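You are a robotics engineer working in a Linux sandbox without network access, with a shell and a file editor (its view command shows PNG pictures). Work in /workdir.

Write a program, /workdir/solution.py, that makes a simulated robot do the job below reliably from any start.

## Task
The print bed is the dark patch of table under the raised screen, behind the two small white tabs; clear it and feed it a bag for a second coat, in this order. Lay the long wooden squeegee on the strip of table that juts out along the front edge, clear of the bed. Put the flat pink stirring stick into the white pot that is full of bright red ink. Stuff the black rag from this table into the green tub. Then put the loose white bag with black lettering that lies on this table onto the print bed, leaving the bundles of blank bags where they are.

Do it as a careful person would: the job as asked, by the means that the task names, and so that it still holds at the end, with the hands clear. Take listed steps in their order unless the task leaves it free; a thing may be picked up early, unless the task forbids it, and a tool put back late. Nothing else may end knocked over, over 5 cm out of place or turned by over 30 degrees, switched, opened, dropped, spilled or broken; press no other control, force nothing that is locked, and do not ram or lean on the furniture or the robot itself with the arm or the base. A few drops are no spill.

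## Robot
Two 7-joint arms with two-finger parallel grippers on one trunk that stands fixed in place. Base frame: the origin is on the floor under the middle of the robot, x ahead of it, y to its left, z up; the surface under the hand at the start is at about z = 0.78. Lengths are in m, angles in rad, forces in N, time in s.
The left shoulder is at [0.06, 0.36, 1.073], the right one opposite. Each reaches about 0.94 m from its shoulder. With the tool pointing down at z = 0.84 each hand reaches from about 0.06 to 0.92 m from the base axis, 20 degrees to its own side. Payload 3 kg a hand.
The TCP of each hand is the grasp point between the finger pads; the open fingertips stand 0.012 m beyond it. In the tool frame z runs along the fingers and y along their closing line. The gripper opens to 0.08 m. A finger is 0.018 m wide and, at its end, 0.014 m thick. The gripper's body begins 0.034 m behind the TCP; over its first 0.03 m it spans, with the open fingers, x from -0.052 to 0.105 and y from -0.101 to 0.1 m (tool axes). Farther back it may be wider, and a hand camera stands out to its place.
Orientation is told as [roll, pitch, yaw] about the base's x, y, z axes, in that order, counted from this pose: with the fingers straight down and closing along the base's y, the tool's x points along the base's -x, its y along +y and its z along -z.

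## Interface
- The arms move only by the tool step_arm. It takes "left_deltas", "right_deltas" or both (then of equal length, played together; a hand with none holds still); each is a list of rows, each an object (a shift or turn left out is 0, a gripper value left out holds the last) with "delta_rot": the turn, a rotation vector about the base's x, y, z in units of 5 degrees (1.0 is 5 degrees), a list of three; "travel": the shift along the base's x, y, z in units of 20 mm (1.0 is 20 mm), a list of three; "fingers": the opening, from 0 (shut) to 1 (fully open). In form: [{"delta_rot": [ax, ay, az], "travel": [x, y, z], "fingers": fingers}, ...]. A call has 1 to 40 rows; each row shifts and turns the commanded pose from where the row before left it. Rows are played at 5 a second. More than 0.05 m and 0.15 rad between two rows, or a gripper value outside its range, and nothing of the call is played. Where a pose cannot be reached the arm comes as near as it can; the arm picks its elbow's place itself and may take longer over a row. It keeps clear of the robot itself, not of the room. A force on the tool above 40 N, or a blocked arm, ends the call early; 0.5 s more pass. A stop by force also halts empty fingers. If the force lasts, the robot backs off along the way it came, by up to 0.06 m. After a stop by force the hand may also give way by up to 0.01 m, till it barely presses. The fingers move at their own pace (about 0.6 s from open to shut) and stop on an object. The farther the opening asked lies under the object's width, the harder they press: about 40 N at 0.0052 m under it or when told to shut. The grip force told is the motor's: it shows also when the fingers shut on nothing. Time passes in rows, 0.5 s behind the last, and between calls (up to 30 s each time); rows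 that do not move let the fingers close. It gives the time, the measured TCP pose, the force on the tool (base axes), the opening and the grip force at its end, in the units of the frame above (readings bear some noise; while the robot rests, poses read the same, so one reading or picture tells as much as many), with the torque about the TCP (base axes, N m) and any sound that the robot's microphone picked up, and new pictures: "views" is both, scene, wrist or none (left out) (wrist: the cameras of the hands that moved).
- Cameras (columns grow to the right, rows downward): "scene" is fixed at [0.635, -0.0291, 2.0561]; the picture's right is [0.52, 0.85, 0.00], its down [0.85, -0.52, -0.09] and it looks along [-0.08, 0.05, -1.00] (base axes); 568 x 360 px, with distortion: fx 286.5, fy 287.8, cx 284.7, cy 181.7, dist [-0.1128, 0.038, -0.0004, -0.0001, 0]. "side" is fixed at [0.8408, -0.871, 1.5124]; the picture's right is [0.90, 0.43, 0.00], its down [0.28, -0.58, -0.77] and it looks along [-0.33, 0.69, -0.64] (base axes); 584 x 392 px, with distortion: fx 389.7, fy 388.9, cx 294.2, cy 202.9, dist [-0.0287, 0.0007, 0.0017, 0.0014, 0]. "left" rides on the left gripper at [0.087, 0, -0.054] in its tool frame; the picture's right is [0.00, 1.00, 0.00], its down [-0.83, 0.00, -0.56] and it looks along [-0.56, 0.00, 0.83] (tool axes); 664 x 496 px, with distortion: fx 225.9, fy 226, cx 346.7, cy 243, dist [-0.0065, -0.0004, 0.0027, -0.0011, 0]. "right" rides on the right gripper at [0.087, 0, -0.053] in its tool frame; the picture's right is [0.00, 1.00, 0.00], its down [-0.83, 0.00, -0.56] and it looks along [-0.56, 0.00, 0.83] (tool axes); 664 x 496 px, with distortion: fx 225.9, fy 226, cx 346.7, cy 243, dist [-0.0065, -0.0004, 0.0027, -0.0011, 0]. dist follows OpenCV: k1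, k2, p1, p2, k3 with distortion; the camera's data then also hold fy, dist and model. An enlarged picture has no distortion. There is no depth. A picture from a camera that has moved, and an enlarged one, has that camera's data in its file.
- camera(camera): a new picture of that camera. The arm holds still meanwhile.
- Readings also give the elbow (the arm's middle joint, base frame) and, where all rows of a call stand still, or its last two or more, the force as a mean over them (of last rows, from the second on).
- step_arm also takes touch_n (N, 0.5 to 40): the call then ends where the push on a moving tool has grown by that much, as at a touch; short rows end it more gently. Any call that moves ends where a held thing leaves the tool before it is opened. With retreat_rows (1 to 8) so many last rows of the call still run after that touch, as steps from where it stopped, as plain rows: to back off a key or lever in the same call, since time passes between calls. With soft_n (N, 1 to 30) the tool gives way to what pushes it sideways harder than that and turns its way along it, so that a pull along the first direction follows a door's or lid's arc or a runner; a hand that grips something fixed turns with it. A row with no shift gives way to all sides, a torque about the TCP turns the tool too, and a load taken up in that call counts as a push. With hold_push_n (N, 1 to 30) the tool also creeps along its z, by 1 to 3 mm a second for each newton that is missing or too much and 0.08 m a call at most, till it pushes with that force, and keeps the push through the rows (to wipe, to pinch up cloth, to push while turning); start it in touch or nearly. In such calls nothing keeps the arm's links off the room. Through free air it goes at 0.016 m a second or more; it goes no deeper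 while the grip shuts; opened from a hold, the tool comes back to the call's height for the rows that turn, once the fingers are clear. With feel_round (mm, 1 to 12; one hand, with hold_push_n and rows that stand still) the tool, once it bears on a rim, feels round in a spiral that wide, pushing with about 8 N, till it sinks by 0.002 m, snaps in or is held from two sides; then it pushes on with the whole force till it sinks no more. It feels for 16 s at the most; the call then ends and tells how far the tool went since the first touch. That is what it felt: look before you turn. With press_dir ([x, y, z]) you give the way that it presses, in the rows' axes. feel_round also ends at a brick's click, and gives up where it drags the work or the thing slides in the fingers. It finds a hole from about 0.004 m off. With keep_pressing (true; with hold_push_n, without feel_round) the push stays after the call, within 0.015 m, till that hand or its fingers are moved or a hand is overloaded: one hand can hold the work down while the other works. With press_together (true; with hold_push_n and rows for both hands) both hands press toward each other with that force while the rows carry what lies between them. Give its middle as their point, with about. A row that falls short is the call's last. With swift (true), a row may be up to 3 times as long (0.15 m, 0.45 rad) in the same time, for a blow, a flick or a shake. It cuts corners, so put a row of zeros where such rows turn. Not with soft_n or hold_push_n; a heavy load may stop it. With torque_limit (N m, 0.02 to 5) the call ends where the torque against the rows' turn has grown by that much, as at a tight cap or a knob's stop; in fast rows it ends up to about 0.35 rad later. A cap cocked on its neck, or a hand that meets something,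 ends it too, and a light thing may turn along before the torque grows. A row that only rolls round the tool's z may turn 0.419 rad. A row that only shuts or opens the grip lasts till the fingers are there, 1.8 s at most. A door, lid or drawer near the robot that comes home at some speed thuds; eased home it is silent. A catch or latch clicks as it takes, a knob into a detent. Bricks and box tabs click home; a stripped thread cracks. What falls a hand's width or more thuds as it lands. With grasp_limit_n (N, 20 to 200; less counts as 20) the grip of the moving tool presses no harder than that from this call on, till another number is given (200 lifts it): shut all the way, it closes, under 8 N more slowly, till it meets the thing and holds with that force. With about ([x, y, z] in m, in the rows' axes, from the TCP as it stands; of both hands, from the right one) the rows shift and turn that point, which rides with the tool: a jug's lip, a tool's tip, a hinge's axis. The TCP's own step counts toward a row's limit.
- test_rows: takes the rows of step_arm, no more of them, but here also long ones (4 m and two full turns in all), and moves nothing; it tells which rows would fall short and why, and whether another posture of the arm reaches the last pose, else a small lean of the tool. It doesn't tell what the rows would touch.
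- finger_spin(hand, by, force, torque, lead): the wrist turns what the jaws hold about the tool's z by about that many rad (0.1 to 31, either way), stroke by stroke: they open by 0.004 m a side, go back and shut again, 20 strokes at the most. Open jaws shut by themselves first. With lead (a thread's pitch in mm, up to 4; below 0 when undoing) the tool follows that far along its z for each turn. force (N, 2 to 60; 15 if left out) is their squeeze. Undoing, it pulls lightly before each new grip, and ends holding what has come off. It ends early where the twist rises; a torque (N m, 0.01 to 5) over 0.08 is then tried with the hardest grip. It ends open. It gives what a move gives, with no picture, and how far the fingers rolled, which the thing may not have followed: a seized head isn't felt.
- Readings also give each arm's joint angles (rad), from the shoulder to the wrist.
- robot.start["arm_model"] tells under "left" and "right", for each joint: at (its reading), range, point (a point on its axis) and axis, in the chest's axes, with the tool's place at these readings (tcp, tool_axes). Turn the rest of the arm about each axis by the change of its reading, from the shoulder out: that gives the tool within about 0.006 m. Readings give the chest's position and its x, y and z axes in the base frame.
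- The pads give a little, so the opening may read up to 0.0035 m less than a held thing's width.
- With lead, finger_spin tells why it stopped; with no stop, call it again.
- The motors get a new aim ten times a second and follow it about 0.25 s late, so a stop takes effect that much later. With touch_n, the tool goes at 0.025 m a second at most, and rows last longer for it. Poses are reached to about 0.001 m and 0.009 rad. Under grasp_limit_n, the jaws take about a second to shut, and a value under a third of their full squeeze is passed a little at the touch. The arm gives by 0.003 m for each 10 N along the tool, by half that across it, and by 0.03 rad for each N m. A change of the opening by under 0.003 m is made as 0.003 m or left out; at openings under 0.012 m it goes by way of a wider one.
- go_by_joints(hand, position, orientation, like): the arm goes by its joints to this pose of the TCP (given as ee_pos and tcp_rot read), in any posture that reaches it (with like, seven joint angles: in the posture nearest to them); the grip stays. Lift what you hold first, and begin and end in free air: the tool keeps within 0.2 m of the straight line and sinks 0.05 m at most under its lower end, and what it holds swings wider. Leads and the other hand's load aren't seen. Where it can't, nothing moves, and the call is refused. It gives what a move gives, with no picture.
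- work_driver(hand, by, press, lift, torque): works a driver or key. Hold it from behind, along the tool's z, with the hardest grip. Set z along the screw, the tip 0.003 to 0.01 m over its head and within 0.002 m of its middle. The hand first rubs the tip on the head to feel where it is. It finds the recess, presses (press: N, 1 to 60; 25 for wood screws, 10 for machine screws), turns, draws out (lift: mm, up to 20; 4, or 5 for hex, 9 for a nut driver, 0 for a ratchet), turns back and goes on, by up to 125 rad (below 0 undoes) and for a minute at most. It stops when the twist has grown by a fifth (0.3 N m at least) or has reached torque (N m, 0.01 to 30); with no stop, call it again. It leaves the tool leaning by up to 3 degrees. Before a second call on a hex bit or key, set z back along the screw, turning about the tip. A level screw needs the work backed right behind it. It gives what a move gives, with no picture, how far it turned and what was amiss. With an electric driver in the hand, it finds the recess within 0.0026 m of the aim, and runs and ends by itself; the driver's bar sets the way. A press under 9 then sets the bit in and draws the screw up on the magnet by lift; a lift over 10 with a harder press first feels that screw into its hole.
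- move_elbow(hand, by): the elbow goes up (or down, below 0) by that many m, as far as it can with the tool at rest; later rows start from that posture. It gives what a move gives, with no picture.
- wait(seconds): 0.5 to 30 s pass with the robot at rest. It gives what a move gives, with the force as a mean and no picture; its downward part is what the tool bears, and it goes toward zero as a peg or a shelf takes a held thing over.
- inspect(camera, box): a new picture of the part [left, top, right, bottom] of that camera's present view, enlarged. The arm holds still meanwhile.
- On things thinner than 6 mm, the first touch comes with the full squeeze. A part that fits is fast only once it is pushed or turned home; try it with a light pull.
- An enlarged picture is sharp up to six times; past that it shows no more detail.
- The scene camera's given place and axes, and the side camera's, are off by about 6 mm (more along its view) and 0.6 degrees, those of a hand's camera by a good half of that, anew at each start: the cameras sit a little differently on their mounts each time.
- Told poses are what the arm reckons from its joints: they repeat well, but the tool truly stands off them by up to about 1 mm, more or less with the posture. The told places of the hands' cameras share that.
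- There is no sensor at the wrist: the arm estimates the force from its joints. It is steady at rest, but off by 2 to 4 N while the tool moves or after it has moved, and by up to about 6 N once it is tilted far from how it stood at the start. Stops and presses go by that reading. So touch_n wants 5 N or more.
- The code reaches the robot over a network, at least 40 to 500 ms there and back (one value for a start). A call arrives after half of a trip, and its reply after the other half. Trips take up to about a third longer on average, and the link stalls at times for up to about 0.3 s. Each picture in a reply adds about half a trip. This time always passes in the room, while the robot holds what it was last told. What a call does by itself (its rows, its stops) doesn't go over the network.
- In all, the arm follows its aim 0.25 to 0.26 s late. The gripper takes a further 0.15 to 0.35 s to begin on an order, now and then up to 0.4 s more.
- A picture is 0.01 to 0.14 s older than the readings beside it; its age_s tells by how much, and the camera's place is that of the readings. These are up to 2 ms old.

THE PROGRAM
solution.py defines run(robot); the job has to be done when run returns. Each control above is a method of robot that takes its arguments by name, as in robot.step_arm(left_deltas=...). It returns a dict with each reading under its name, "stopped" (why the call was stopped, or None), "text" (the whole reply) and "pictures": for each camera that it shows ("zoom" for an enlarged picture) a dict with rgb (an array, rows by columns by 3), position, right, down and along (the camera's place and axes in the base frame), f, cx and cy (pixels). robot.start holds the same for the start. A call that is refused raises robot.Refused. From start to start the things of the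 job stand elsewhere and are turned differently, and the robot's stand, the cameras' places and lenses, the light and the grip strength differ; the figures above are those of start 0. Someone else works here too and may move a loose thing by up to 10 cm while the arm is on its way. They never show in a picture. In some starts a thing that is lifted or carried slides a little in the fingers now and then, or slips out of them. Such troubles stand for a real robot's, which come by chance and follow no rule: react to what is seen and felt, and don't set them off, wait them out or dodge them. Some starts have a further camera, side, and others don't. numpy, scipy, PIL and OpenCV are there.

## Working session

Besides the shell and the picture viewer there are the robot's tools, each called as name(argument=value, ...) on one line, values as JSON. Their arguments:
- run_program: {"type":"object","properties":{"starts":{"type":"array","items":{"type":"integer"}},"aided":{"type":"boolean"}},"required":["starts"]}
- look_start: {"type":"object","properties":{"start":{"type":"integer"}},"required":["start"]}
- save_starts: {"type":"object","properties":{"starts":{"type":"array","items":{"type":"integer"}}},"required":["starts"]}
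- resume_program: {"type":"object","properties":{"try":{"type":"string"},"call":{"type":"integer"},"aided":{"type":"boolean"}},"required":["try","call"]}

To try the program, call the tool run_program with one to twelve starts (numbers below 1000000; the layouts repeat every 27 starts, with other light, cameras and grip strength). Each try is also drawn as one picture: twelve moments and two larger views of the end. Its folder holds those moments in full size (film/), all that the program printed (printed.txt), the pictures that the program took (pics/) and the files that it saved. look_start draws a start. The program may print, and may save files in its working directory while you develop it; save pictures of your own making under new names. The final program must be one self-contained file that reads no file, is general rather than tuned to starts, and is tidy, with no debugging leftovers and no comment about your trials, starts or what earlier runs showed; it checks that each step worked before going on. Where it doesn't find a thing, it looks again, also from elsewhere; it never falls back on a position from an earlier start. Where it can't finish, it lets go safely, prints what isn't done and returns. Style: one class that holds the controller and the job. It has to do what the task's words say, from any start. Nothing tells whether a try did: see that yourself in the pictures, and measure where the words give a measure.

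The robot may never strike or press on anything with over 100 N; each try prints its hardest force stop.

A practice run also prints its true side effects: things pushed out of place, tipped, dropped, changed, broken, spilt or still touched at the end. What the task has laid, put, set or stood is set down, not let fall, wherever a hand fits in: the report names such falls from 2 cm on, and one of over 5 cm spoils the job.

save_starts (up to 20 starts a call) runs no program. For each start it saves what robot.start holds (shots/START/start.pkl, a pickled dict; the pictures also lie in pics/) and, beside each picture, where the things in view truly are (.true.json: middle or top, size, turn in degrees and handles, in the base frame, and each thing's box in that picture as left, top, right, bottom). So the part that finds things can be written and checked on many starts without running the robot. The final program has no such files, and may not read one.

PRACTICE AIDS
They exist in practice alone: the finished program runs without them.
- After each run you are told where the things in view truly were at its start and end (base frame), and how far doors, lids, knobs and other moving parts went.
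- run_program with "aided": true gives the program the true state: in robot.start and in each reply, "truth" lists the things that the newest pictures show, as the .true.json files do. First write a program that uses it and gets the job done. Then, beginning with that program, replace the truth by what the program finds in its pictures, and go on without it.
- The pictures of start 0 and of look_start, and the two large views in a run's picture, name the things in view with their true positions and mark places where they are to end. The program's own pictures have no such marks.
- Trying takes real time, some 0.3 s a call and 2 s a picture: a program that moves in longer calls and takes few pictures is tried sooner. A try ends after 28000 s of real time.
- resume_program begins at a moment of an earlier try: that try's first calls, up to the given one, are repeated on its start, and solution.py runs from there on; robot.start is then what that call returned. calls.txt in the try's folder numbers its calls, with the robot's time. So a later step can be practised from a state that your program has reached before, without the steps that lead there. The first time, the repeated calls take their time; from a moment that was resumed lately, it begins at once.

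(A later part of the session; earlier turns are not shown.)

```bash
cd /workdir; mkdir -p dev out; cat > dev/common.py <<'EOF'
import pickle, json, numpy as np, cv2
def load(s):
    d=pickle.load(open(f'/workdir/shots/{s}/start.pkl','rb'))
    t=json.load(open(f'/workdir/shots/{s}/pics/000_scene.true.json'))['things']
    T={x['name']:x for x in t}
    for c in ['left','right','side']:
        try:
            for x in json.load(open(f'/workdir/shots/{s}/pics/000_{c}.true.json'))['things']:
                T.setdefault(x['name'],x)
        except FileNotFoundError: pass
    return d,T
def proj(p,P):
    P=np.asarray(P,float)-np.asarray(p['position'])
    x=P@np.asarray(p['right']);y=P@np.asarray(p['down']);z=P@np.asarray(p['along'])
    z=np.where(z>1e-3,z,np.nan)
    x=x/z;y=y/z
    k=p.get('dist')
    if k is not None:
        r2=x*x+y*y
        r=1+k[0]*r2+k[1]*r2*r2+k[4]*r2**3
        x,y=x*r+2*k[2]*x*y+k[3]*(r2+2*x*x), y*r+k[2]*(r2+2*y*y)+2*k[3]*x*y
    return np.stack([p['cx']+p['f']*x,p['cy']+p.get('fy',p['f'])*y],-1)
def ortho(p,z=0.78,x0=0.0,x1=1.3,y0=-1.3,y1=1.1,res=0.002):
    # image: up = +x, left = +y
    xs=np.arange(x1,x0,-res);ys=np.arange(y1,y0,-res)
    X,Y=np.meshgrid(xs,ys,indexing='ij')
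    uv=proj(p,np.stack([X,Y,np.full_like(X,z)],-1)).astype(np.float32)
    uv=np.nan_to_num(uv,nan=-1)
    return cv2.remap(np.ascontiguousarray(p['rgb']),uv[...,0],uv[...,1],cv2.INTER_CUBIC)
def save(n,im): cv2.imwrite(n,np.ascontiguousarray(im[...,::-1]))
EOF
cat > dev/t1.py <<'EOF'
from common import *
for s in range(40):
    d,T=load(s)
    print(s, list(d['pictures'].keys()), d['pictures']['scene']['position'], d['pictures']['scene']['rgb'].shape, d['pictures']['scene']['f'], d['left_ee_pos'], d['right_ee_pos'])
for n in ['long squeegee','table front strip','pink ink stirrer','red ink pot','black rag','green tub','freshly printed carrier bag','print bed','lid']:
    print(n)
    for s in range(40):
        d,T=load(s)
        x=T.get(n)
        if x: print('  ',s,{k:v for k,v in x.items() if k not in('name','box','corners')})
names=set()
for s in range(40):
    names|=set(load(s)[1])
print(names)
EOF
cd dev; python3 t1.py > ../out/t1.txt; head -164 ../out/t1.txt; tail -1 ../out/t1.txt
```

```text
0 ['scene', 'right', 'left', 'side'] [ 0.635  -0.0291  2.0561] (360, 568, 3) 286.5 [0.6269, 0.1939, 1.1602] [0.423, -0.3153, 1.1467]
1 ['scene', 'right', 'left', 'side'] [ 0.7487 -0.035   2.0312] (360, 568, 3) 298.8 [0.6582, 0.1776, 1.2109] [0.4332, -0.3109, 1.1395]
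2 ['scene', 'right', 'left', 'side'] [0.1539 0.1105 2.0027] (360, 568, 3) 358.3 [0.6444, 0.2282, 1.135] [0.6189, -0.3208, 1.1645]
3 ['scene', 'right', 'left', 'side'] [ 0.8305 -0.1671  1.9865] (360, 568, 3) 275.9 [0.6177, 0.1708, 1.1897] [0.4618, -0.2688, 1.1312]
4 ['scene', 'right', 'left', 'side'] [0.2293 0.1116 2.0382] (360, 568, 3) 303.4 [0.5829, 0.202, 1.1187] [0.5942, -0.336, 1.1809]
5 ['scene', 'right', 'left', 'side'] [ 0.3982 -0.2984  2.0025] (360, 568, 3) 250.8 [0.4776, 0.0861, 1.2106] [0.423, -0.3307, 1.1668]
6 ['scene', 'right', 'left', 'side'] [ 0.9558 -0.1007  1.9636] (360, 568, 3) 287.5 [0.5942, 0.0902, 1.1638] [0.4924, -0.4346, 1.1412]
7 ['scene', 'right', 'left', 'side'] [1.0373 0.1551 2.3151] (360, 568, 3) 377.4 [0.4876, 0.1923, 1.1298] [0.501, -0.2244, 1.1771]
8 ['scene', 'right', 'left', 'side'] [ 0.6705 -0.4321  2.0404] (360, 568, 3) 243.3 [0.4698, 0.1199, 1.2072] [0.5256, -0.437, 1.1405]
9 ['scene', 'right', 'left', 'side'] [0.7731 0.0571 2.0391] (360, 568, 3) 299.7 [0.5314, 0.1505, 1.1957] [0.511, -0.3522, 1.1389]
10 ['scene', 'right', 'left', 'side'] [0.7695 0.5033 2.0102] (360, 568, 3) 279.2 [0.375, 0.3962, 1.1093] [0.5541, 0.0839, 1.1477]
11 ['scene', 'right', 'left', 'side'] [ 0.9129 -0.1472  2.3208] (360, 568, 3) 388.3 [0.6552, 0.1915, 1.1145] [0.5827, -0.3146, 1.1249]
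12 ['scene', 'right', 'left', 'side'] [0.8389 0.0596 2.0132] (360, 568, 3) 272.0 [0.3347, 0.0288, 1.1289] [0.5317, -0.3545, 1.1477]
13 ['scene', 'right', 'left', 'side'] [ 0.7292 -0.1978  2.0559] (360, 568, 3) 271.1 [0.6714, 0.1466, 1.1802] [0.5516, -0.4056, 1.1477]
14 ['scene', 'right', 'left', 'side'] [ 0.8166 -0.0567  2.0372] (360, 568, 3) 275.2 [0.6194, 0.1226, 1.1196] [0.5578, -0.2849, 1.1557]
15 ['scene', 'right', 'left', 'side'] [ 0.4831 -0.2394  1.9851] (360, 568, 3) 350.3 [0.4781, 0.2424, 1.1289] [0.544, -0.2247, 1.1218]
16 ['scene', 'right', 'left', 'side'] [ 0.5436 -0.4614  2.0501] (360, 568, 3) 280.8 [0.5564, 0.0984, 1.1218] [0.4309, -0.3933, 1.1394]
17 ['scene', 'right', 'left', 'side'] [ 0.4363 -0.3589  1.999 ] (360, 568, 3) 331.4 [0.5528, 0.0904, 1.1393] [0.5236, -0.3228, 1.1498]
18 ['scene', 'right', 'left', 'side'] [0.9056 0.0051 1.9874] (360, 568, 3) 316.2 [0.5522, 0.1274, 1.1998] [0.4902, -0.3147, 1.1276]
19 ['scene', 'right', 'left', 'side'] [ 0.5036 -0.3637  2.036 ] (360, 568, 3) 264.5 [0.5424, 0.0142, 1.202] [0.4309, -0.4049, 1.1217]
20 ['scene', 'right', 'left', 'side'] [ 0.6433 -0.2671  2.034 ] (360, 568, 3) 288.8 [0.6312, 0.1384, 1.1875] [0.561, -0.238, 1.1461]
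21 ['scene', 'right', 'left', 'side'] [ 0.7227 -0.2464  2.0224] (360, 568, 3) 273.0 [0.6692, 0.1683, 1.1329] [0.5013, -0.2547, 1.1158]
22 ['scene', 'right', 'left', 'side'] [0.7736 0.1452 2.034 ] (360, 568, 3) 303.5 [0.5277, 0.3419, 1.1497] [0.5607, -0.2299, 1.1835]
23 ['scene', 'right', 'left', 'side'] [ 0.6213 -0.0749  2.0894] (360, 568, 3) 258.3 [0.4097, 0.0295, 1.1111] [0.5307, -0.4204, 1.1316]
24 ['scene', 'right', 'left', 'side'] [ 0.7746 -0.2643  2.0042] (360, 568, 3) 261.8 [0.6301, 0.1134, 1.1754] [0.4369, -0.3166, 1.1433]
25 ['scene', 'right', 'left', 'side'] [0.0405 0.2901 2.3217] (360, 568, 3) 432.2 [0.4661, 0.2894, 1.1821] [0.5993, -0.06, 1.1732]
26 ['scene', 'right', 'left', 'side'] [ 0.9798 -0.3052  1.9475] (360, 568, 3) 281.7 [0.6121, 0.0921, 1.1732] [0.4027, -0.3181, 1.1995]
27 ['scene', 'right', 'left', 'side'] [ 0.7449 -0.2938  1.995 ] (360, 568, 3) 308.5 [0.6136, 0.1487, 1.1134] [0.4357, -0.3149, 1.1379]
28 ['scene', 'right', 'left', 'side'] [ 0.8568 -0.418   2.3189] (360, 568, 3) 373.0 [0.598, 0.14, 1.1525] [0.5589, -0.3667, 1.1125]
29 ['scene', 'right', 'left', 'side'] [0.2059 0.2208 1.997 ] (360, 568, 3) 387.2 [0.5785, 0.1988, 1.1478] [0.6116, -0.3256, 1.1356]
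30 ['scene', 'right', 'left', 'side'] [ 0.9031 -0.0665  1.9651] (360, 568, 3) 291.3 [0.3328, 0.0425, 1.1622] [0.4629, -0.3167, 1.1159]
31 ['scene', 'right', 'left', 'side'] [ 0.5611 -0.4957  1.9966] (360, 568, 3) 345.0 [0.5473, 0.1718, 1.1899] [0.4729, -0.3367, 1.1583]
32 ['scene', 'right', 'left', 'side'] [ 0.802  -0.589   2.2722] (360, 568, 3) 354.3 [0.6268, 0.1882, 1.128] [0.5509, -0.3248, 1.1247]
33 ['scene', 'right', 'left', 'side'] [ 0.6968 -0.2185  2.0319] (360, 568, 3) 276.1 [0.4844, 0.0156, 1.1195] [0.5224, -0.4247, 1.1188]
34 ['scene', 'right', 'left', 'side'] [ 0.8317 -0.0495  2.0251] (360, 568, 3) 267.3 [0.5266, 0.1851, 1.1124] [0.5564, -0.2986, 1.14]
35 ['scene', 'right', 'left', 'side'] [ 0.7297 -0.242   2.0653] (360, 568, 3) 282.9 [0.3332, 0.04, 1.159] [0.5568, -0.3707, 1.1327]
36 ['scene', 'right', 'left', 'side'] [0.4664 0.1114 2.0705] (360, 568, 3) 228.9 [0.6045, 0.1179, 1.1674] [0.5832, -0.386, 1.1705]
37 ['scene', 'right', 'left', 'side'] [0.7781 0.6009 1.992 ] (360, 568, 3) 274.1 [0.4473, 0.5341, 1.1694] [0.4858, 0.0098, 1.1934]
38 ['scene', 'right', 'left', 'side'] [ 0.7761 -0.4998  2.2826] (360, 568, 3) 394.6 [0.562, 0.1334, 1.1919] [0.5228, -0.2896, 1.129]
39 ['scene', 'right', 'left', 'side'] [ 0.6992 -0.0928  2.0619] (360, 568, 3) 285.2 [0.3337, 0.04, 1.1439] [0.4233, -0.3768, 1.1994]
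long squeegee
   0 {'centre': [0.552, -0.03, 0.822], 'size': [0.295, 0.024, 0.082], 'yaw': -64.0, 'tilt': 0, 'foot_top_z': [0.78, 0.864]}
   1 {'centre': [0.561, -0.09, 0.822], 'size': [0.295, 0.024, 0.082], 'yaw': -62.0, 'tilt': 0, 'foot_top_z': [0.78, 0.864]}
   2 {'centre': [0.562, -0.016, 0.822], 'size': [0.295, 0.024, 0.082], 'yaw': 122.0, 'tilt': 1, 'foot_top_z': [0.78, 0.864]}
   3 {'centre': [0.548, -0.029, 0.821], 'size': [0.295, 0.024, 0.082], 'yaw': 92.0, 'tilt': 0, 'foot_top_z': [0.78, 0.862]}
   4 {'centre': [0.605, 0.013, 0.821], 'size': [0.295, 0.024, 0.082], 'yaw': 14.0, 'tilt': 0, 'foot_top_z': [0.78, 0.862]}
   5 {'centre': [0.609, -0.08, 0.821], 'size': [0.295, 0.024, 0.082], 'yaw': 10.0, 'tilt': 0, 'foot_top_z': [0.78, 0.862]}
   6 {'centre': [0.654, -0.152, 0.822], 'size': [0.295, 0.024, 0.082], 'yaw': -34.0, 'tilt': 0, 'foot_top_z': [0.78, 0.863]}
   7 {'centre': [0.846, 0.042, 0.821], 'size': [0.295, 0.024, 0.082], 'yaw': -24.0, 'tilt': 0, 'foot_top_z': [0.78, 0.862]}
   8 {'centre': [0.677, -0.073, 0.821], 'size': [0.295, 0.024, 0.082], 'yaw': -94.0, 'tilt': 0, 'foot_top_z': [0.78, 0.862]}
   9 {'centre': [0.602, -0.151, 0.821], 'size': [0.295, 0.024, 0.082], 'yaw': -166.0, 'tilt': 0, 'foot_top_z': [0.78, 0.862]}
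   10 {'centre': [0.681, 0.305, 0.821], 'size': [0.295, 0.024, 0.082], 'yaw': 54.0, 'tilt': 0, 'foot_top_z': [0.78, 0.862]}
   11 {'centre': [0.614, -0.038, 0.79], 'size': [0.295, 0.024, 0.082], 'yaw': -59.0, 'tilt': 84, 'foot_top_z': [0.774, 0.806]}
   12 {'centre': [0.571, -0.12, 0.822], 'size': [0.295, 0.024, 0.082], 'yaw': -24.0, 'tilt': 1, 'foot_top_z': [0.78, 0.864]}
   13 {'centre': [0.825, 0.03, 0.821], 'size': [0.295, 0.024, 0.082], 'yaw': 14.0, 'tilt': 0, 'foot_top_z': [0.78, 0.862]}
   14 {'centre': [0.746, -0.128, 0.821], 'size': [0.295, 0.024, 0.082], 'yaw': 6.0, 'tilt': 0, 'foot_top_z': [0.78, 0.862]}
   15 {'centre': [0.676, 0.148, 0.821], 'size': [0.295, 0.024, 0.082], 'yaw': -1.0, 'tilt': 0, 'foot_top_z': [0.78, 0.862]}
   16 {'centre': [0.75, -0.201, 0.821], 'size': [0.295, 0.024, 0.082], 'yaw': 13.0, 'tilt': 0, 'foot_top_z': [0.78, 0.862]}
   17 {'centre': [0.566, -0.09, 0.821], 'size': [0.295, 0.024, 0.082], 'yaw': -146.0, 'tilt': 0, 'foot_top_z': [0.78, 0.862]}
   18 {'centre': [0.58, -0.074, 0.822], 'size': [0.295, 0.024, 0.082], 'yaw': 126.0, 'tilt': 1, 'foot_top_z': [0.78, 0.864]}
   19 {'centre': [0.725, -0.229, 0.821], 'size': [0.295, 0.024, 0.082], 'yaw': -2.0, 'tilt': 0, 'foot_top_z': [0.78, 0.862]}
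   20 {'centre': [0.542, -0.035, 0.821], 'size': [0.295, 0.024, 0.082], 'yaw': 32.0, 'tilt': 0, 'foot_top_z': [0.78, 0.862]}
   21 {'centre': [0.551, 0.032, 0.822], 'size': [0.295, 0.024, 0.082], 'yaw': -29.0, 'tilt': 1, 'foot_top_z': [0.78, 0.864]}
   22 {'centre': [0.732, -0.029, 0.821], 'size': [0.295, 0.024, 0.082], 'yaw': -154.0, 'tilt': 0, 'foot_top_z': [0.78, 0.862]}
   23 {'centre': [0.7, -0.054, 0.821], 'size': [0.295, 0.024, 0.082], 'yaw': 162.0, 'tilt': 0, 'foot_top_z': [0.78, 0.862]}
   24 {'centre': [0.532, -0.229, 0.821], 'size': [0.295, 0.024, 0.082], 'yaw': -3.0, 'tilt': 0, 'foot_top_z': [0.78, 0.862]}
   25 {'centre': [0.581, 0.129, 0.821], 'size': [0.295, 0.024, 0.082], 'yaw': -23.0, 'tilt': 0, 'foot_top_z': [0.78, 0.862]}
   26 {'centre': [0.637, -0.094, 0.822], 'size': [0.295, 0.024, 0.082], 'yaw': -88.0, 'tilt': 0, 'foot_top_z': [0.78, 0.864]}
   27 {'centre': [0.552, -0.03, 0.822], 'size': [0.295, 0.024, 0.082], 'yaw': -64.0, 'tilt': 0, 'foot_top_z': [0.78, 0.864]}
   28 {'centre': [0.561, -0.09, 0.822], 'size': [0.295, 0.024, 0.082], 'yaw': -62.0, 'tilt': 0, 'foot_top_z': [0.78, 0.864]}
   29 {'centre': [0.562, -0.016, 0.822], 'size': [0.295, 0.024, 0.082], 'yaw': 122.0, 'tilt': 1, 'foot_top_z': [0.78, 0.864]}
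   30 {'centre': [0.548, -0.029, 0.821], 'size': [0.295, 0.024, 0.082], 'yaw': 92.0, 'tilt': 0, 'foot_top_z': [0.78, 0.862]}
   31 {'centre': [0.605, 0.013, 0.821], 'size': [0.295, 0.024, 0.082], 'yaw': 14.0, 'tilt': 0, 'foot_top_z': [0.78, 0.862]}
   32 {'centre': [0.609, -0.08, 0.821], 'size': [0.295, 0.024, 0.082], 'yaw': 10.0, 'tilt': 0, 'foot_top_z': [0.78, 0.862]}
   33 {'centre': [0.654, -0.152, 0.822], 'size': [0.295, 0.024, 0.082], 'yaw': -34.0, 'tilt': 0, 'foot_top_z': [0.78, 0.863]}
   34 {'centre': [0.846, 0.042, 0.821], 'size': [0.295, 0.024, 0.082], 'yaw': -24.0, 'tilt': 0, 'foot_top_z': [0.78, 0.862]}
   35 {'centre': [0.677, -0.073, 0.821], 'size': [0.295, 0.024, 0.082], 'yaw': -94.0, 'tilt': 0, 'foot_top_z': [0.78, 0.862]}
   36 {'centre': [0.602, -0.151, 0.821], 'size': [0.295, 0.024, 0.082], 'yaw': -166.0, 'tilt': 0, 'foot_top_z': [0.78, 0.862]}
   37 {'centre': [0.681, 0.305, 0.821], 'size': [0.295, 0.024, 0.082], 'yaw': 54.0, 'tilt': 0, 'foot_top_z': [0.78, 0.862]}
   38 {'centre': [0.614, -0.038, 0.79], 'size': [0.295, 0.024, 0.082], 'yaw': -59.0, 'tilt': 84, 'foot_top_z': [0.774, 0.806]}
   39 {'centre': [0.571, -0.12, 0.822], 'size': [0.295, 0.024, 0.082], 'yaw': -24.0, 'tilt': 1, 'foot_top_z': [0.78, 0.864]}
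table front strip
   0 {'top': [0.325, -0.545, 0.78], 'size': [1.39, 0.24], 'yaw': -90.0}
   1 {'top': [0.325, -0.595, 0.78], 'size': [1.39, 0.24], 'yaw': -90.0}
   3 {'top': [0.325, -0.545, 0.78], 'size': [1.39, 0.24], 'yaw': -90.0}
   4 {'top': [0.375, -0.595, 0.78], 'size': [1.39, 0.24], 'yaw': -90.0}
   5 {'top': [0.375, -0.595, 0.78], 'size': [1.39, 0.24], 'yaw': -90.0}
   6 {'top': [0.325, -0.645, 0.78], 'size': [1.39, 0.24], 'yaw': -90.0}
   7 {'top': [0.325, -0.545, 0.78], 'size': [1.39, 0.24], 'yaw': -90.0}
   8 {'top': [0.375, -0.595, 0.78], 'size': [1.39, 0.24], 'yaw': -90.0}
   9 {'top': [0.325, -0.545, 0.78], 'size': [1.39, 0.24], 'yaw': -90.0}
   10 {'top': [0.757, -0.156, 0.78], 'size': [1.39, 0.24], 'yaw': -45.0}
   11 {'top': [0.325, -0.545, 0.78], 'size': [1.39, 0.24], 'yaw': -90.0}
   12 {'top': [0.325, -0.645, 0.78], 'size': [1.39, 0.24], 'yaw': -90.0}
   13 {'top': [0.375, -0.595, 0.78], 'size': [1.39, 0.24], 'yaw': -90.0}
   14 {'top': [0.375, -0.545, 0.78], 'size': [1.39, 0.24], 'yaw': -90.0}
   15 {'top': [0.325, -0.445, 0.78], 'size': [1.39, 0.24], 'yaw': -90.0}
   16 {'top': [0.375, -0.595, 0.78], 'size': [1.39, 0.24], 'yaw': -90.0}
   17 {'top': [0.325, -0.645, 0.78], 'size': [1.39, 0.24], 'yaw': -90.0}
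   18 {'top': [0.325, -0.595, 0.78], 'size': [1.39, 0.24], 'yaw': -90.0}
   19 {'top': [0.375, -0.595, 0.78], 'size': [1.39, 0.24], 'yaw': -90.0}
   20 {'top': [0.325, -0.545, 0.78], 'size': [1.39, 0.24], 'yaw': -90.0}
   21 {'top': [0.325, -0.545, 0.78], 'size': [1.39, 0.24], 'yaw': -90.0}
   22 {'top': [0.325, -0.445, 0.78], 'size': [1.39, 0.24], 'yaw': -90.0}
   23 {'top': [0.375, -0.645, 0.78], 'size': [1.39, 0.24], 'yaw': -90.0}
   24 {'top': [0.325, -0.645, 0.78], 'size': [1.39, 0.24], 'yaw': -90.0}
   25 {'top': [0.325, -0.345, 0.78], 'size': [1.39, 0.24], 'yaw': -90.0}
   26 {'top': [0.425, -0.595, 0.78], 'size': [1.39, 0.24], 'yaw': -90.0}
   27 {'top': [0.325, -0.545, 0.78], 'size': [1.39, 0.24], 'yaw': -90.0}
   28 {'top': [0.325, -0.595, 0.78], 'size': [1.39, 0.24], 'yaw': -90.0}
   29 {'top': [0.325, -0.545, 0.78], 'size': [1.39, 0.24], 'yaw': -90.0}
   30 {'top': [0.325, -0.545, 0.78], 'size': [1.39, 0.24], 'yaw': -90.0}
   31 {'top': [0.375, -0.595, 0.78], 'size': [1.39, 0.24], 'yaw': -90.0}
   32 {'top': [0.375, -0.595, 0.78], 'size': [1.39, 0.24], 'yaw': -90.0}
   33 {'top': [0.325, -0.645, 0.78], 'size': [1.39, 0.24], 'yaw': -90.0}
   34 {'top': [0.325, -0.545, 0.78], 'size': [1.39, 0.24], 'yaw': -90.0}
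   35 {'top': [0.375, -0.595, 0.78], 'size': [1.39, 0.24], 'yaw': -90.0}
   36 {'top': [0.325, -0.545, 0.78], 'size': [1.39, 0.24], 'yaw': -90.0}
   37 {'top': [0.757, -0.156, 0.78], 'size': [1.39, 0.24], 'yaw': -45.0}
   38 {'top': [0.325, -0.545, 0.78], 'size': [1.39, 0.24], 'yaw': -90.0}
   39 {'top': [0.325, -0.645, 0.78], 'size': [1.39, 0.24], 'yaw': -90.0}
pink ink stirrer
   0 {'centre': [0.858, -0.181, 0.783], 'size': [0.17, 0.029, 0.007], 'yaw': 2.0, 'tilt': 0, 'foot_top_z': [0.78, 0.787]}
   1 {'centre': [0.862, 0.014, 0.783], 'size': [0.17, 0.029, 0.007], 'yaw': 150.0, 'tilt': 0, 'foot_top_z': [0.78, 0.787]}
   2 {'centre': [0.768, -0.014, 0.783], 'size': [0.17, 0.029, 0.007], 'yaw': 133.0, 'tilt': 0, 'foot_top_z': [0.78, 0.787]}
   3 {'centre': [0.789, -0.145, 0.783], 'size': [0.17, 0.029, 0.007], 'yaw': 32.0, 'tilt': 0, 'foot_top_z': [0.78, 0.787]}
   4 {'centre': [0.883, 0.027, 0.783], 'size': [0.17, 0.029, 0.007], 'yaw': 28.0, 'tilt': 0, 'foot_top_z': [0.78, 0.787]}
   5 {'centre': [0.883, -0.09, 0.783], 'size': [0.17, 0.029, 0.007], 'yaw': -150.0, 'tilt': 0, 'foot_top_z': [0.78, 0.787]}
   6 {'centre': [0.897, -0.256, 0.783], 'size': [0.17, 0.029, 0.007], 'yaw': -177.0, 'tilt': 0, 'foot_top_z': [0.78, 0.787]}
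   7 {'centre': [0.854, -0.097, 0.783], 'size': [0.17, 0.029, 0.007], 'yaw': 172.0, 'tilt': 0, 'foot_top_z': [0.78, 0.787]}
   8 {'centre': [0.769, -0.089, 0.783], 'size': [0.17, 0.029, 0.007], 'yaw': 101.0, 'tilt': 0, 'foot_top_z': [0.78, 0.787]}
   9 {'centre': [0.871, -0.109, 0.783], 'size': [0.17, 0.029, 0.007], 'yaw': 40.0, 'tilt': 0, 'foot_top_z': [0.78, 0.787]}
   10 {'centre': [0.829, 0.626, 0.783], 'size': [0.17, 0.029, 0.007], 'yaw': -155.0, 'tilt': 0, 'foot_top_z': [0.78, 0.787]}
   11 {'centre': [0.886, 0.039, 0.783], 'size': [0.17, 0.029, 0.007], 'yaw': 138.0, 'tilt': 0, 'foot_top_z': [0.78, 0.787]}
   12 {'centre': [0.872, -0.2, 0.783], 'size': [0.17, 0.029, 0.007], 'yaw': 168.0, 'tilt': 0, 'foot_top_z': [0.78, 0.787]}
   13 {'centre': [0.88, -0.206, 0.783], 'size': [0.17, 0.029, 0.007], 'yaw': -156.0, 'tilt': 0, 'foot_top_z': [0.78, 0.787]}
   14 {'centre': [0.861, 0.074, 0.783], 'size': [0.17, 0.029, 0.007], 'yaw': 30.0, 'tilt': 0, 'foot_top_z': [0.78, 0.787]}
   15 {'centre': [0.924, 0.14, 0.783], 'size': [0.17, 0.029, 0.007], 'yaw': 26.0, 'tilt': 0, 'foot_top_z': [0.78, 0.787]}
   16 {'centre': [0.819, -0.02, 0.783], 'size': [0.17, 0.029, 0.007], 'yaw': -49.0, 'tilt': 0, 'foot_top_z': [0.78, 0.787]}
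   17 {'centre': [0.937, -0.115, 0.783], 'size': [0.17, 0.029, 0.007], 'yaw': -157.0, 'tilt': 0, 'foot_top_z': [0.78, 0.787]}
   18 {'centre': [0.818, -0.069, 0.783], 'size': [0.17, 0.029, 0.007], 'yaw': 36.0, 'tilt': 0, 'foot_top_z': [0.78, 0.787]}
   19 {'centre': [0.761, -0.081, 0.783], 'size': [0.17, 0.029, 0.007], 'yaw': -60.0, 'tilt': 0, 'foot_top_z': [0.78, 0.787]}
   20 {'centre': [0.831, 0.028, 0.783], 'size': [0.17, 0.029, 0.007], 'yaw': 29.0, 'tilt': 0, 'foot_top_z': [0.78, 0.787]}
   21 {'centre': [0.844, -0.008, 0.783], 'size': [0.17, 0.029, 0.007], 'yaw': 15.0, 'tilt': 0, 'foot_top_z': [0.78, 0.787]}
   22 {'centre': [0.896, 0.144, 0.783], 'size': [0.17, 0.029, 0.007], 'yaw': 126.0, 'tilt': 0, 'foot_top_z': [0.78, 0.787]}
   23 {'centre': [0.793, -0.208, 0.783], 'size': [0.17, 0.029, 0.007], 'yaw': -25.0, 'tilt': 0, 'foot_top_z': [0.78, 0.787]}
   24 {'centre': [0.933, -0.186, 0.783], 'size': [0.17, 0.029, 0.007], 'yaw': 47.0, 'tilt': 0, 'foot_top_z': [0.78, 0.787]}
   25 {'centre': [0.916, 0.244, 0.783], 'size': [0.17, 0.029, 0.007], 'yaw': 12.0, 'tilt': 0, 'foot_top_z': [0.78, 0.787]}
   26 {'centre': [0.887, -0.157, 0.783], 'size': [0.17, 0.029, 0.007], 'yaw': -36.0, 'tilt': 0, 'foot_top_z': [0.78, 0.787]}
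   27 {'centre': [0.858, -0.181, 0.783], 'size': [0.17, 0.029, 0.007], 'yaw': 2.0, 'tilt': 0, 'foot_top_z': [0.78, 0.787]}
   28 {'centre': [0.862, 0.014, 0.783], 'size': [0.17, 0.029, 0.007], 'yaw': 150.0, 'tilt': 0, 'foot_top_z': [0.78, 0.787]}
   29 {'centre': [0.768, -0.014, 0.783], 'size': [0.17, 0.029, 0.007], 'yaw': 133.0, 'tilt': 0, 'foot_top_z': [0.78, 0.787]}
   30 {'centre': [0.789, -0.145, 0.783], 'size': [0.17, 0.029, 0.007], 'yaw': 32.0, 'tilt': 0, 'foot_top_z': [0.78, 0.787]}
   31 {'centre': [0.883, 0.027, 0.783], 'size': [0.17, 0.029, 0.007], 'yaw': 28.0, 'tilt': 0, 'foot_top_z': [0.78, 0.787]}
   32 {'centre': [0.883, -0.09, 0.783], 'size': [0.17, 0.029, 0.007], 'yaw': -149.0, 'tilt': 0, 'foot_top_z': [0.78, 0.787]}
   33 {'centre': [0.897, -0.256, 0.783], 'size': [0.17, 0.029, 0.007], 'yaw': -177.0, 'tilt': 0, 'foot_top_z': [0.78, 0.787]}
   34 {'centre': [0.854, -0.097, 0.783], 'size': [0.17, 0.029, 0.007], 'yaw': 172.0, 'tilt': 0, 'foot_top_z': [0.78, 0.787]}
   35 {'centre': [0.769, -0.089, 0.783], 'size': [0.17, 0.029, 0.007], 'yaw': 101.0, 'tilt': 0, 'foot_top_z': [0.78, 0.787]}
   36 {'centre': [0.871, -0.109, 0.783], 'size': [0.17, 0.029, 0.007], 'yaw': 40.0, 'tilt': 0, 'foot_top_z': [0.78, 0.787]}
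   37 {'centre': [0.829, 0.626, 0.783], 'size': [0.17, 0.029, 0.007], 'yaw': -155.0, 'tilt': 0, 'foot_top_z': [0.78, 0.787]}
   38 {'centre': [0.886, 0.039, 0.783], 'size': [0.17, 0.029, 0.007], 'yaw': 138.0, 'tilt': 0, 'foot_top_z': [0.78, 0.787]}
   39 {'centre': [0.872, -0.2, 0.783], 'size': [0.17, 0.029, 0.007], 'yaw': 168.0, 'tilt': 0, 'foot_top_z': [0.78, 0.787]}
red ink pot
   0 {'centre': [0.319, -0.066, 0.828], 'size': [0.087, 0.085, 0.095], 'yaw': -12.0, 'tilt': 0, 'foot_top_z': [0.78, 0.875]}
{'green ink pot', 'green tub', 'print bed', 'red tool tin', 'pink ink stirrer', 'red ink pot', 'freshly printed carrier bag', 'table front strip', 'lid', 'large thinner bottle', 'long squeegee', 'black rag'}
```

```bash
cd /workdir; cat > dev/t2.py <<'EOF'
from common import *
for s in range(27):
    d,T=load(s)
    b=T['print bed']; 
    f=lambda n:(T[n]['centre'] if n in T else None)
    print(s,'bed',b['top'],b['yaw'],'pot',f('red ink pot'),'tub',f('green tub'),'rag',f('black rag'),T['black rag'].get('top_z'),T['black rag'].get('lies_open'))
for s in range(27):
    d,T=load(s)
    x=T['freshly printed carrier bag']
    print(s,x['centre'],x['own_corners'],x['top_z'],x['lies_open'])
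for s in range(27):
    d,T=load(s)
    for n in ['green ink pot','red tool tin','lid','large thinner bottle']:
        if n in T: print(s,{k:v for k,v in T[n].items() if k!='box'})
EOF
cd dev; python3 t2.py
```

```text
0 bed [0.742, -0.093, 0.78] -90.0 pot [0.319, -0.066, 0.828] tub [0.449, -0.369, 0.835] rag [0.709, -0.282, 0.789] 0.808 0.72
1 bed [0.742, -0.143, 0.78] -90.0 pot [0.299, -0.168, 0.828] tub [0.447, -0.47, 0.835] rag [0.709, -0.332, 0.789] 0.808 0.72
2 bed [0.742, -0.093, 0.78] -90.0 pot [0.35, 0.064, 0.828] tub [0.282, -0.442, 0.835] rag [0.709, -0.282, 0.789] 0.808 0.72
3 bed [0.742, -0.093, 0.78] -90.0 pot [0.311, -0.124, 0.828] tub [0.386, -0.498, 0.835] rag [0.709, -0.282, 0.789] 0.808 0.72
4 bed [0.792, -0.143, 0.78] -90.0 pot [0.288, 0.072, 0.828] tub [0.481, -0.44, 0.835] rag [0.759, -0.332, 0.789] 0.808 0.72
5 bed [0.792, -0.143, 0.78] -90.0 pot [0.469, 0.07, 0.828] tub [0.399, -0.518, 0.835] rag [0.759, -0.332, 0.789] 0.808 0.72
6 bed [0.742, -0.193, 0.78] -90.0 pot [0.373, -0.065, 0.828] tub [0.34, -0.297, 0.835] rag [0.709, -0.382, 0.789] 0.808 0.72
7 bed [0.742, -0.093, 0.78] -90.0 pot [0.243, -0.071, 0.828] tub [0.314, -0.234, 0.835] rag [0.709, -0.282, 0.789] 0.808 0.72
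8 bed [0.792, -0.143, 0.78] -90.0 pot [0.354, -0.073, 0.828] tub [0.322, -0.618, 0.835] rag [0.759, -0.332, 0.789] 0.808 0.72
9 bed [0.742, -0.093, 0.78] -90.0 pot [0.411, 0.003, 0.828] tub [0.298, -0.28, 0.835] rag [0.709, -0.282, 0.789] 0.808 0.72
10 bed [0.732, 0.459, 0.78] -45.0 pot [0.322, 0.343, 0.828] tub [0.463, 0.117, 0.835] rag [0.843, 0.302, 0.789] 0.808 0.72
11 bed [0.742, -0.093, 0.78] -90.0 pot [0.432, -0.029, 0.828] tub [0.423, -0.492, 0.835] rag [0.709, -0.282, 0.789] 0.808 0.72
12 bed [0.742, -0.193, 0.78] -90.0 pot [0.317, -0.093, 0.828] tub [0.264, -0.312, 0.835] rag [0.709, -0.382, 0.789] 0.808 0.72
13 bed [0.792, -0.143, 0.78] -90.0 pot [0.324, -0.045, 0.828] tub [0.484, -0.281, 0.835] rag [0.759, -0.332, 0.789] 0.808 0.72
14 bed [0.792, -0.093, 0.78] -90.0 pot [0.361, -0.007, 0.828] tub [0.364, -0.316, 0.835] rag [0.759, -0.282, 0.789] 0.808 0.72
15 bed [0.742, 0.007, 0.78] -90.0 pot [0.454, 0.075, 0.828] tub [0.347, -0.222, 0.835] rag [0.709, -0.182, 0.789] 0.808 0.72
16 bed [0.792, -0.143, 0.78] -90.0 pot [0.381, -0.011, 0.828] tub [0.389, -0.657, 0.835] rag [0.759, -0.332, 0.789] 0.808 0.72
17 bed [0.742, -0.193, 0.78] -90.0 pot [0.334, 0.011, 0.828] tub [0.453, -0.406, 0.835] rag [0.709, -0.382, 0.789] 0.808 0.72
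18 bed [0.742, -0.143, 0.78] -90.0 pot [0.324, -0.138, 0.828] tub [0.42, -0.413, 0.835] rag [0.709, -0.332, 0.789] 0.808 0.72
19 bed [0.792, -0.143, 0.78] -90.0 pot [0.485, -0.044, 0.828] tub [0.391, -0.6, 0.835] rag [0.759, -0.332, 0.789] 0.808 0.72
20 bed [0.742, -0.093, 0.78] -90.0 pot [0.287, 0.057, 0.828] tub [0.307, -0.31, 0.835] rag [0.709, -0.282, 0.789] 0.808 0.72
21 bed [0.742, -0.093, 0.78] -90.0 pot [0.316, -0.081, 0.828] tub [0.276, -0.449, 0.835] rag [0.709, -0.282, 0.789] 0.808 0.72
22 bed [0.742, 0.007, 0.78] -90.0 pot [0.31, 0.207, 0.828] tub [0.426, -0.089, 0.835] rag [0.709, -0.182, 0.789] 0.808 0.72
23 bed [0.792, -0.193, 0.78] -90.0 pot [0.295, -0.056, 0.828] tub [0.374, -0.331, 0.835] rag [0.759, -0.382, 0.789] 0.808 0.72
24 bed [0.742, -0.193, 0.78] -90.0 pot [0.379, 0.05, 0.828] tub [0.377, -0.467, 0.835] rag [0.709, -0.382, 0.789] 0.808 0.72
25 bed [0.742, 0.107, 0.78] -90.0 pot [0.285, 0.146, 0.828] tub [0.394, -0.098, 0.835] rag [0.709, -0.082, 0.789] 0.808 0.72
26 bed [0.842, -0.143, 0.78] -90.0 pot [0.518, -0.069, 0.828] tub [0.479, -0.533, 0.835] rag [0.809, -0.332, 0.789] 0.808 0.72
0 [0.713, 0.463, 0.812] [[0.742, 0.805, 0.819], [0.391, 0.38, 0.78], [0.681, 0.13, 0.78], [1.033, 0.545, 0.782]] 0.822 1.0
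1 [0.713, 0.413, 0.812] [[0.742, 0.755, 0.819], [0.391, 0.33, 0.78], [0.681, 0.08, 0.78], [1.033, 0.495, 0.782]] 0.822 1.0
2 [0.713, 0.463, 0.812] [[0.742, 0.805, 0.819], [0.391, 0.38, 0.78], [0.681, 0.13, 0.78], [1.033, 0.545, 0.782]] 0.822 1.0
3 [0.713, 0.463, 0.812] [[0.742, 0.805, 0.819], [0.391, 0.38, 0.78], [0.681, 0.13, 0.78], [1.033, 0.545, 0.782]] 0.822 1.0
4 [0.763, 0.413, 0.812] [[0.792, 0.755, 0.819], [0.441, 0.33, 0.78], [0.731, 0.08, 0.78], [1.083, 0.495, 0.782]] 0.822 1.0
5 [0.763, 0.413, 0.812] [[0.792, 0.755, 0.819], [0.441, 0.33, 0.78], [0.731, 0.08, 0.78], [1.083, 0.495, 0.782]] 0.822 1.0
6 [0.713, 0.363, 0.812] [[0.742, 0.705, 0.819], [0.391, 0.28, 0.78], [0.681, 0.03, 0.78], [1.033, 0.445, 0.782]] 0.822 1.0
7 [0.713, 0.463, 0.812] [[0.742, 0.805, 0.819], [0.391, 0.38, 0.78], [0.681, 0.13, 0.78], [1.033, 0.545, 0.782]] 0.822 1.0
8 [0.763, 0.413, 0.812] [[0.792, 0.755, 0.819], [0.441, 0.33, 0.78], [0.731, 0.08, 0.78], [1.083, 0.495, 0.782]] 0.822 1.0
9 [0.713, 0.463, 0.812] [[0.742, 0.805, 0.819], [0.391, 0.38, 0.78], [0.681, 0.13, 0.78], [1.033, 0.545, 0.782]] 0.822 1.0
10 [0.318, 0.832, 0.812] [[0.096, 1.094, 0.819], [0.15, 0.545, 0.78], [0.531, 0.574, 0.78], [0.486, 1.116, 0.782]] 0.822 1.0
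11 [0.713, 0.463, 0.812] [[0.742, 0.805, 0.819], [0.391, 0.38, 0.78], [0.681, 0.13, 0.78], [1.033, 0.545, 0.782]] 0.822 1.0
12 [0.713, 0.363, 0.812] [[0.742, 0.705, 0.819], [0.391, 0.28, 0.78], [0.681, 0.03, 0.78], [1.033, 0.445, 0.782]] 0.822 1.0
13 [0.763, 0.413, 0.812] [[0.792, 0.755, 0.819], [0.441, 0.33, 0.78], [0.731, 0.08, 0.78], [1.083, 0.495, 0.782]] 0.822 1.0
14 [0.763, 0.463, 0.812] [[0.792, 0.805, 0.819], [0.441, 0.38, 0.78], [0.731, 0.13, 0.78], [1.083, 0.545, 0.782]] 0.822 1.0
15 [0.713, 0.563, 0.812] [[0.742, 0.905, 0.819], [0.391, 0.48, 0.78], [0.681, 0.23, 0.78], [1.033, 0.645, 0.782]] 0.822 1.0
16 [0.763, 0.413, 0.812] [[0.792, 0.755, 0.819], [0.441, 0.33, 0.78], [0.731, 0.08, 0.78], [1.083, 0.495, 0.782]] 0.822 1.0
17 [0.713, 0.363, 0.812] [[0.742, 0.705, 0.819], [0.391, 0.28, 0.78], [0.681, 0.03, 0.78], [1.033, 0.445, 0.782]] 0.822 1.0
18 [0.713, 0.413, 0.812] [[0.742, 0.755, 0.819], [0.391, 0.33, 0.78], [0.681, 0.08, 0.78], [1.033, 0.495, 0.782]] 0.822 1.0
19 [0.763, 0.413, 0.812] [[0.792, 0.755, 0.819], [0.441, 0.33, 0.78], [0.731, 0.08, 0.78], [1.083, 0.495, 0.782]] 0.822 1.0
20 [0.713, 0.463, 0.812] [[0.742, 0.805, 0.819], [0.391, 0.38, 0.78], [0.681, 0.13, 0.78], [1.033, 0.545, 0.782]] 0.822 1.0
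21 [0.713, 0.463, 0.812] [[0.742, 0.805, 0.819], [0.391, 0.38, 0.78], [0.681, 0.13, 0.78], [1.033, 0.545, 0.782]] 0.822 1.0
22 [0.713, 0.563, 0.812] [[0.742, 0.905, 0.819], [0.391, 0.48, 0.78], [0.681, 0.23, 0.78], [1.033, 0.645, 0.782]] 0.822 1.0
23 [0.763, 0.363, 0.812] [[0.792, 0.705, 0.819], [0.441, 0.28, 0.78], [0.731, 0.03, 0.78], [1.083, 0.445, 0.782]] 0.822 1.0
24 [0.713, 0.363, 0.812] [[0.742, 0.705, 0.819], [0.391, 0.28, 0.78], [0.681, 0.03, 0.78], [1.033, 0.445, 0.782]] 0.822 1.0
25 [0.713, 0.663, 0.812] [[0.742, 1.005, 0.819], [0.391, 0.58, 0.78], [0.681, 0.33, 0.78], [1.033, 0.745, 0.782]] 0.822 1.0
26 [0.813, 0.413, 0.812] [[0.842, 0.755, 0.819], [0.491, 0.33, 0.78], [0.781, 0.08, 0.78], [1.133, 0.495, 0.782]] 0.822 1.0
0 {'name': 'lid', 'centre': [0.727, -0.516, 1.008], 'size': [0.038, 0.038, 0.016], 'yaw': 4.0, 'tilt': 0, 'foot_top_z': [1.0, 1.016]}
1 {'name': 'lid', 'centre': [0.727, -0.566, 1.008], 'size': [0.038, 0.038, 0.016], 'yaw': 4.0, 'tilt': 0, 'foot_top_z': [1.0, 1.016]}
2 {'name': 'green ink pot', 'centre': [0.625, -0.55, 0.828], 'size': [0.087, 0.085, 0.095], 'yaw': -50.0, 'tilt': 0, 'foot_top_z': [0.78, 0.875]}
2 {'name': 'red tool tin', 'centre': [0.85, -0.503, 0.865], 'size': [0.102, 0.102, 0.17], 'yaw': -85.0, 'tilt': 0, 'foot_top_z': [0.78, 0.95]}
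2 {'name': 'lid', 'centre': [0.727, -0.516, 1.008], 'size': [0.038, 0.038, 0.016], 'yaw': 4.0, 'tilt': 0, 'foot_top_z': [1.0, 1.016]}
2 {'name': 'large thinner bottle', 'centre': [0.727, -0.516, 0.896], 'size': [0.086, 0.086, 0.233], 'yaw': 4.0, 'tilt': 0, 'foot_top_z': [0.78, 1.013]}
3 {'name': 'lid', 'centre': [0.727, -0.516, 1.008], 'size': [0.038, 0.038, 0.016], 'yaw': 4.0, 'tilt': 0, 'foot_top_z': [1.0, 1.016]}
3 {'name': 'large thinner bottle', 'centre': [0.727, -0.516, 0.896], 'size': [0.086, 0.086, 0.233], 'yaw': 4.0, 'tilt': 0, 'foot_top_z': [0.78, 1.013]}
4 {'name': 'lid', 'centre': [0.777, -0.566, 1.008], 'size': [0.038, 0.038, 0.016], 'yaw': 4.0, 'tilt': 0, 'foot_top_z': [1.0, 1.016]}
4 {'name': 'large thinner bottle', 'centre': [0.777, -0.566, 0.896], 'size': [0.086, 0.086, 0.233], 'yaw': 4.0, 'tilt': 0, 'foot_top_z': [0.78, 1.013]}
6 {'name': 'green ink pot', 'centre': [0.625, -0.65, 0.828], 'size': [0.087, 0.085, 0.095], 'yaw': -50.0, 'tilt': 0, 'foot_top_z': [0.78, 0.875]}
6 {'name': 'lid', 'centre': [0.727, -0.616, 1.008], 'size': [0.038, 0.038, 0.016], 'yaw': 4.0, 'tilt': 0, 'foot_top_z': [1.0, 1.016]}
6 {'name': 'large thinner bottle', 'centre': [0.727, -0.616, 0.896], 'size': [0.086, 0.086, 0.233], 'yaw': 4.0, 'tilt': 0, 'foot_top_z': [0.78, 1.013]}
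7 {'name': 'lid', 'centre': [0.727, -0.516, 1.008], 'size': [0.038, 0.038, 0.016], 'yaw': 4.0, 'tilt': 0, 'foot_top_z': [1.0, 1.016]}
8 {'name': 'green ink pot', 'centre': [0.675, -0.6, 0.828], 'size': [0.087, 0.085, 0.095], 'yaw': -50.0, 'tilt': 0, 'foot_top_z': [0.78, 0.875]}
8 {'name': 'lid', 'centre': [0.777, -0.566, 1.008], 'size': [0.038, 0.038, 0.016], 'yaw': 4.0, 'tilt': 0, 'foot_top_z': [1.0, 1.016]}
8 {'name': 'large thinner bottle', 'centre': [0.777, -0.566, 0.896], 'size': [0.086, 0.086, 0.233], 'yaw': 4.0, 'tilt': 0, 'foot_top_z': [0.78, 1.013]}
9 {'name': 'green ink pot', 'centre': [0.625, -0.55, 0.828], 'size': [0.087, 0.085, 0.095], 'yaw': -50.0, 'tilt': 0, 'foot_top_z': [0.78, 0.875]}
9 {'name': 'lid', 'centre': [0.727, -0.516, 1.008], 'size': [0.038, 0.038, 0.016], 'yaw': 4.0, 'tilt': 0, 'foot_top_z': [1.0, 1.016]}
9 {'name': 'large thinner bottle', 'centre': [0.727, -0.516, 0.896], 'size': [0.086, 0.086, 0.233], 'yaw': 4.0, 'tilt': 0, 'foot_top_z': [0.78, 1.013]}
11 {'name': 'green ink pot', 'centre': [0.625, -0.55, 0.828], 'size': [0.087, 0.085, 0.095], 'yaw': -50.0, 'tilt': 0, 'foot_top_z': [0.78, 0.875]}
11 {'name': 'red tool tin', 'centre': [0.85, -0.503, 0.865], 'size': [0.102, 0.102, 0.17], 'yaw': -85.0, 'tilt': 0, 'foot_top_z': [0.78, 0.95]}
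11 {'name': 'lid', 'centre': [0.727, -0.516, 1.008], 'size': [0.038, 0.038, 0.016], 'yaw': 4.0, 'tilt': 0, 'foot_top_z': [1.0, 1.016]}
11 {'name': 'large thinner bottle', 'centre': [0.727, -0.516, 0.896], 'size': [0.086, 0.086, 0.233], 'yaw': 4.0, 'tilt': 0, 'foot_top_z': [0.78, 1.013]}
12 {'name': 'lid', 'centre': [0.727, -0.616, 1.008], 'size': [0.038, 0.038, 0.016], 'yaw': 4.0, 'tilt': 0, 'foot_top_z': [1.0, 1.016]}
12 {'name': 'large thinner bottle', 'centre': [0.727, -0.616, 0.896], 'size': [0.086, 0.086, 0.233], 'yaw': 4.0, 'tilt': 0, 'foot_top_z': [0.78, 1.013]}
13 {'name': 'green ink pot', 'centre': [0.675, -0.6, 0.828], 'size': [0.087, 0.085, 0.095], 'yaw': -50.0, 'tilt': 0, 'foot_top_z': [0.78, 0.875]}
13 {'name': 'lid', 'centre': [0.777, -0.566, 1.008], 'size': [0.038, 0.038, 0.016], 'yaw': 4.0, 'tilt': 0, 'foot_top_z': [1.0, 1.016]}
13 {'name': 'large thinner bottle', 'centre': [0.777, -0.566, 0.896], 'size': [0.086, 0.086, 0.233], 'yaw': 4.0, 'tilt': 0, 'foot_top_z': [0.78, 1.013]}
14 {'name': 'green ink pot', 'centre': [0.675, -0.55, 0.828], 'size': [0.087, 0.085, 0.095], 'yaw': -50.0, 'tilt': 0, 'foot_top_z': [0.78, 0.875]}
14 {'name': 'lid', 'centre': [0.777, -0.516, 1.008], 'size': [0.038, 0.038, 0.016], 'yaw': 4.0, 'tilt': 0, 'foot_top_z': [1.0, 1.016]}
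14 {'name': 'large thinner bottle', 'centre': [0.777, -0.516, 0.896], 'size': [0.086, 0.086, 0.233], 'yaw': 4.0, 'tilt': 0, 'foot_top_z': [0.78, 1.013]}
15 {'name': 'green ink pot', 'centre': [0.625, -0.45, 0.828], 'size': [0.087, 0.085, 0.095], 'yaw': -50.0, 'tilt': 0, 'foot_top_z': [0.78, 0.875]}
15 {'name': 'red tool tin', 'centre': [0.85, -0.403, 0.865], 'size': [0.102, 0.102, 0.17], 'yaw': -85.0, 'tilt': 0, 'foot_top_z': [0.78, 0.95]}
15 {'name': 'lid', 'centre': [0.727, -0.416, 1.008], 'size': [0.038, 0.038, 0.016], 'yaw': 4.0, 'tilt': 0, 'foot_top_z': [1.0, 1.016]}
15 {'name': 'large thinner bottle', 'centre': [0.727, -0.416, 0.896], 'size': [0.086, 0.086, 0.233], 'yaw': 4.0, 'tilt': 0, 'foot_top_z': [0.78, 1.013]}
16 {'name': 'lid', 'centre': [0.777, -0.566, 1.008], 'size': [0.038, 0.038, 0.016], 'yaw': 4.0, 'tilt': 0, 'foot_top_z': [1.0, 1.016]}
17 {'name': 'lid', 'centre': [0.727, -0.616, 1.008], 'size': [0.038, 0.038, 0.016], 'yaw': 4.0, 'tilt': 0, 'foot_top_z': [1.0, 1.016]}
17 {'name': 'large thinner bottle', 'centre': [0.727, -0.616, 0.896], 'size': [0.086, 0.086, 0.233], 'yaw': 4.0, 'tilt': 0, 'foot_top_z': [0.78, 1.013]}
18 {'name': 'green ink pot', 'centre': [0.625, -0.6, 0.828], 'size': [0.087, 0.085, 0.095], 'yaw': -50.0, 'tilt': 0, 'foot_top_z': [0.78, 0.875]}
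18 {'name': 'lid', 'centre': [0.727, -0.566, 1.008], 'size': [0.038, 0.038, 0.016], 'yaw': 4.0, 'tilt': 0, 'foot_top_z': [1.0, 1.016]}
18 {'name': 'large thinner bottle', 'centre': [0.727, -0.566, 0.896], 'size': [0.086, 0.086, 0.233], 'yaw': 4.0, 'tilt': 0, 'foot_top_z': [0.78, 1.013]}
19 {'name': 'green ink pot', 'centre': [0.675, -0.6, 0.828], 'size': [0.087, 0.085, 0.095], 'yaw': -50.0, 'tilt': 0, 'foot_top_z': [0.78, 0.875]}
19 {'name': 'lid', 'centre': [0.777, -0.566, 1.008], 'size': [0.038, 0.038, 0.016], 'yaw': 4.0, 'tilt': 0, 'foot_top_z': [1.0, 1.016]}
20 {'name': 'lid', 'centre': [0.727, -0.516, 1.008], 'size': [0.038, 0.038, 0.016], 'yaw': 4.0, 'tilt': 0, 'foot_top_z': [1.0, 1.016]}
20 {'name': 'large thinner bottle', 'centre': [0.727, -0.516, 0.896], 'size': [0.086, 0.086, 0.233], 'yaw': 4.0, 'tilt': 0, 'foot_top_z': [0.78, 1.013]}
21 {'name': 'green ink pot', 'centre': [0.625, -0.55, 0.828], 'size': [0.087, 0.085, 0.095], 'yaw': -50.0, 'tilt': 0, 'foot_top_z': [0.78, 0.875]}
21 {'name': 'lid', 'centre': [0.727, -0.516, 1.008], 'size': [0.038, 0.038, 0.016], 'yaw': 4.0, 'tilt': 0, 'foot_top_z': [1.0, 1.016]}
21 {'name': 'large thinner bottle', 'centre': [0.727, -0.516, 0.896], 'size': [0.086, 0.086, 0.233], 'yaw': 4.0, 'tilt': 0, 'foot_top_z': [0.78, 1.013]}
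22 {'name': 'green ink pot', 'centre': [0.625, -0.45, 0.828], 'size': [0.087, 0.085, 0.095], 'yaw': -50.0, 'tilt': 0, 'foot_top_z': [0.78, 0.875]}
22 {'name': 'lid', 'centre': [0.727, -0.416, 1.008], 'size': [0.038, 0.038, 0.016], 'yaw': 4.0, 'tilt': 0, 'foot_top_z': [1.0, 1.016]}
22 {'name': 'large thinner bottle', 'centre': [0.727, -0.416, 0.896], 'size': [0.086, 0.086, 0.233], 'yaw': 4.0, 'tilt': 0, 'foot_top_z': [0.78, 1.013]}
23 {'name': 'green ink pot', 'centre': [0.675, -0.65, 0.828], 'size': [0.087, 0.085, 0.095], 'yaw': -50.0, 'tilt': 0, 'foot_top_z': [0.78, 0.875]}
23 {'name': 'lid', 'centre': [0.777, -0.616, 1.008], 'size': [0.038, 0.038, 0.016], 'yaw': 4.0, 'tilt': 0, 'foot_top_z': [1.0, 1.016]}
23 {'name': 'large thinner bottle', 'centre': [0.777, -0.616, 0.896], 'size': [0.086, 0.086, 0.233], 'yaw': 4.0, 'tilt': 0, 'foot_top_z': [0.78, 1.013]}
24 {'name': 'lid', 'centre': [0.727, -0.616, 1.008], 'size': [0.038, 0.038, 0.016], 'yaw': 4.0, 'tilt': 0, 'foot_top_z': [1.0, 1.016]}
25 {'name': 'lid', 'centre': [0.727, -0.316, 1.008], 'size': [0.038, 0.038, 0.016], 'yaw': 4.0, 'tilt': 0, 'foot_top_z': [1.0, 1.016]}
25 {'name': 'large thinner bottle', 'centre': [0.727, -0.316, 0.896], 'size': [0.086, 0.086, 0.233], 'yaw': 4.0, 'tilt': 0, 'foot_top_z': [0.78, 1.013]}
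```

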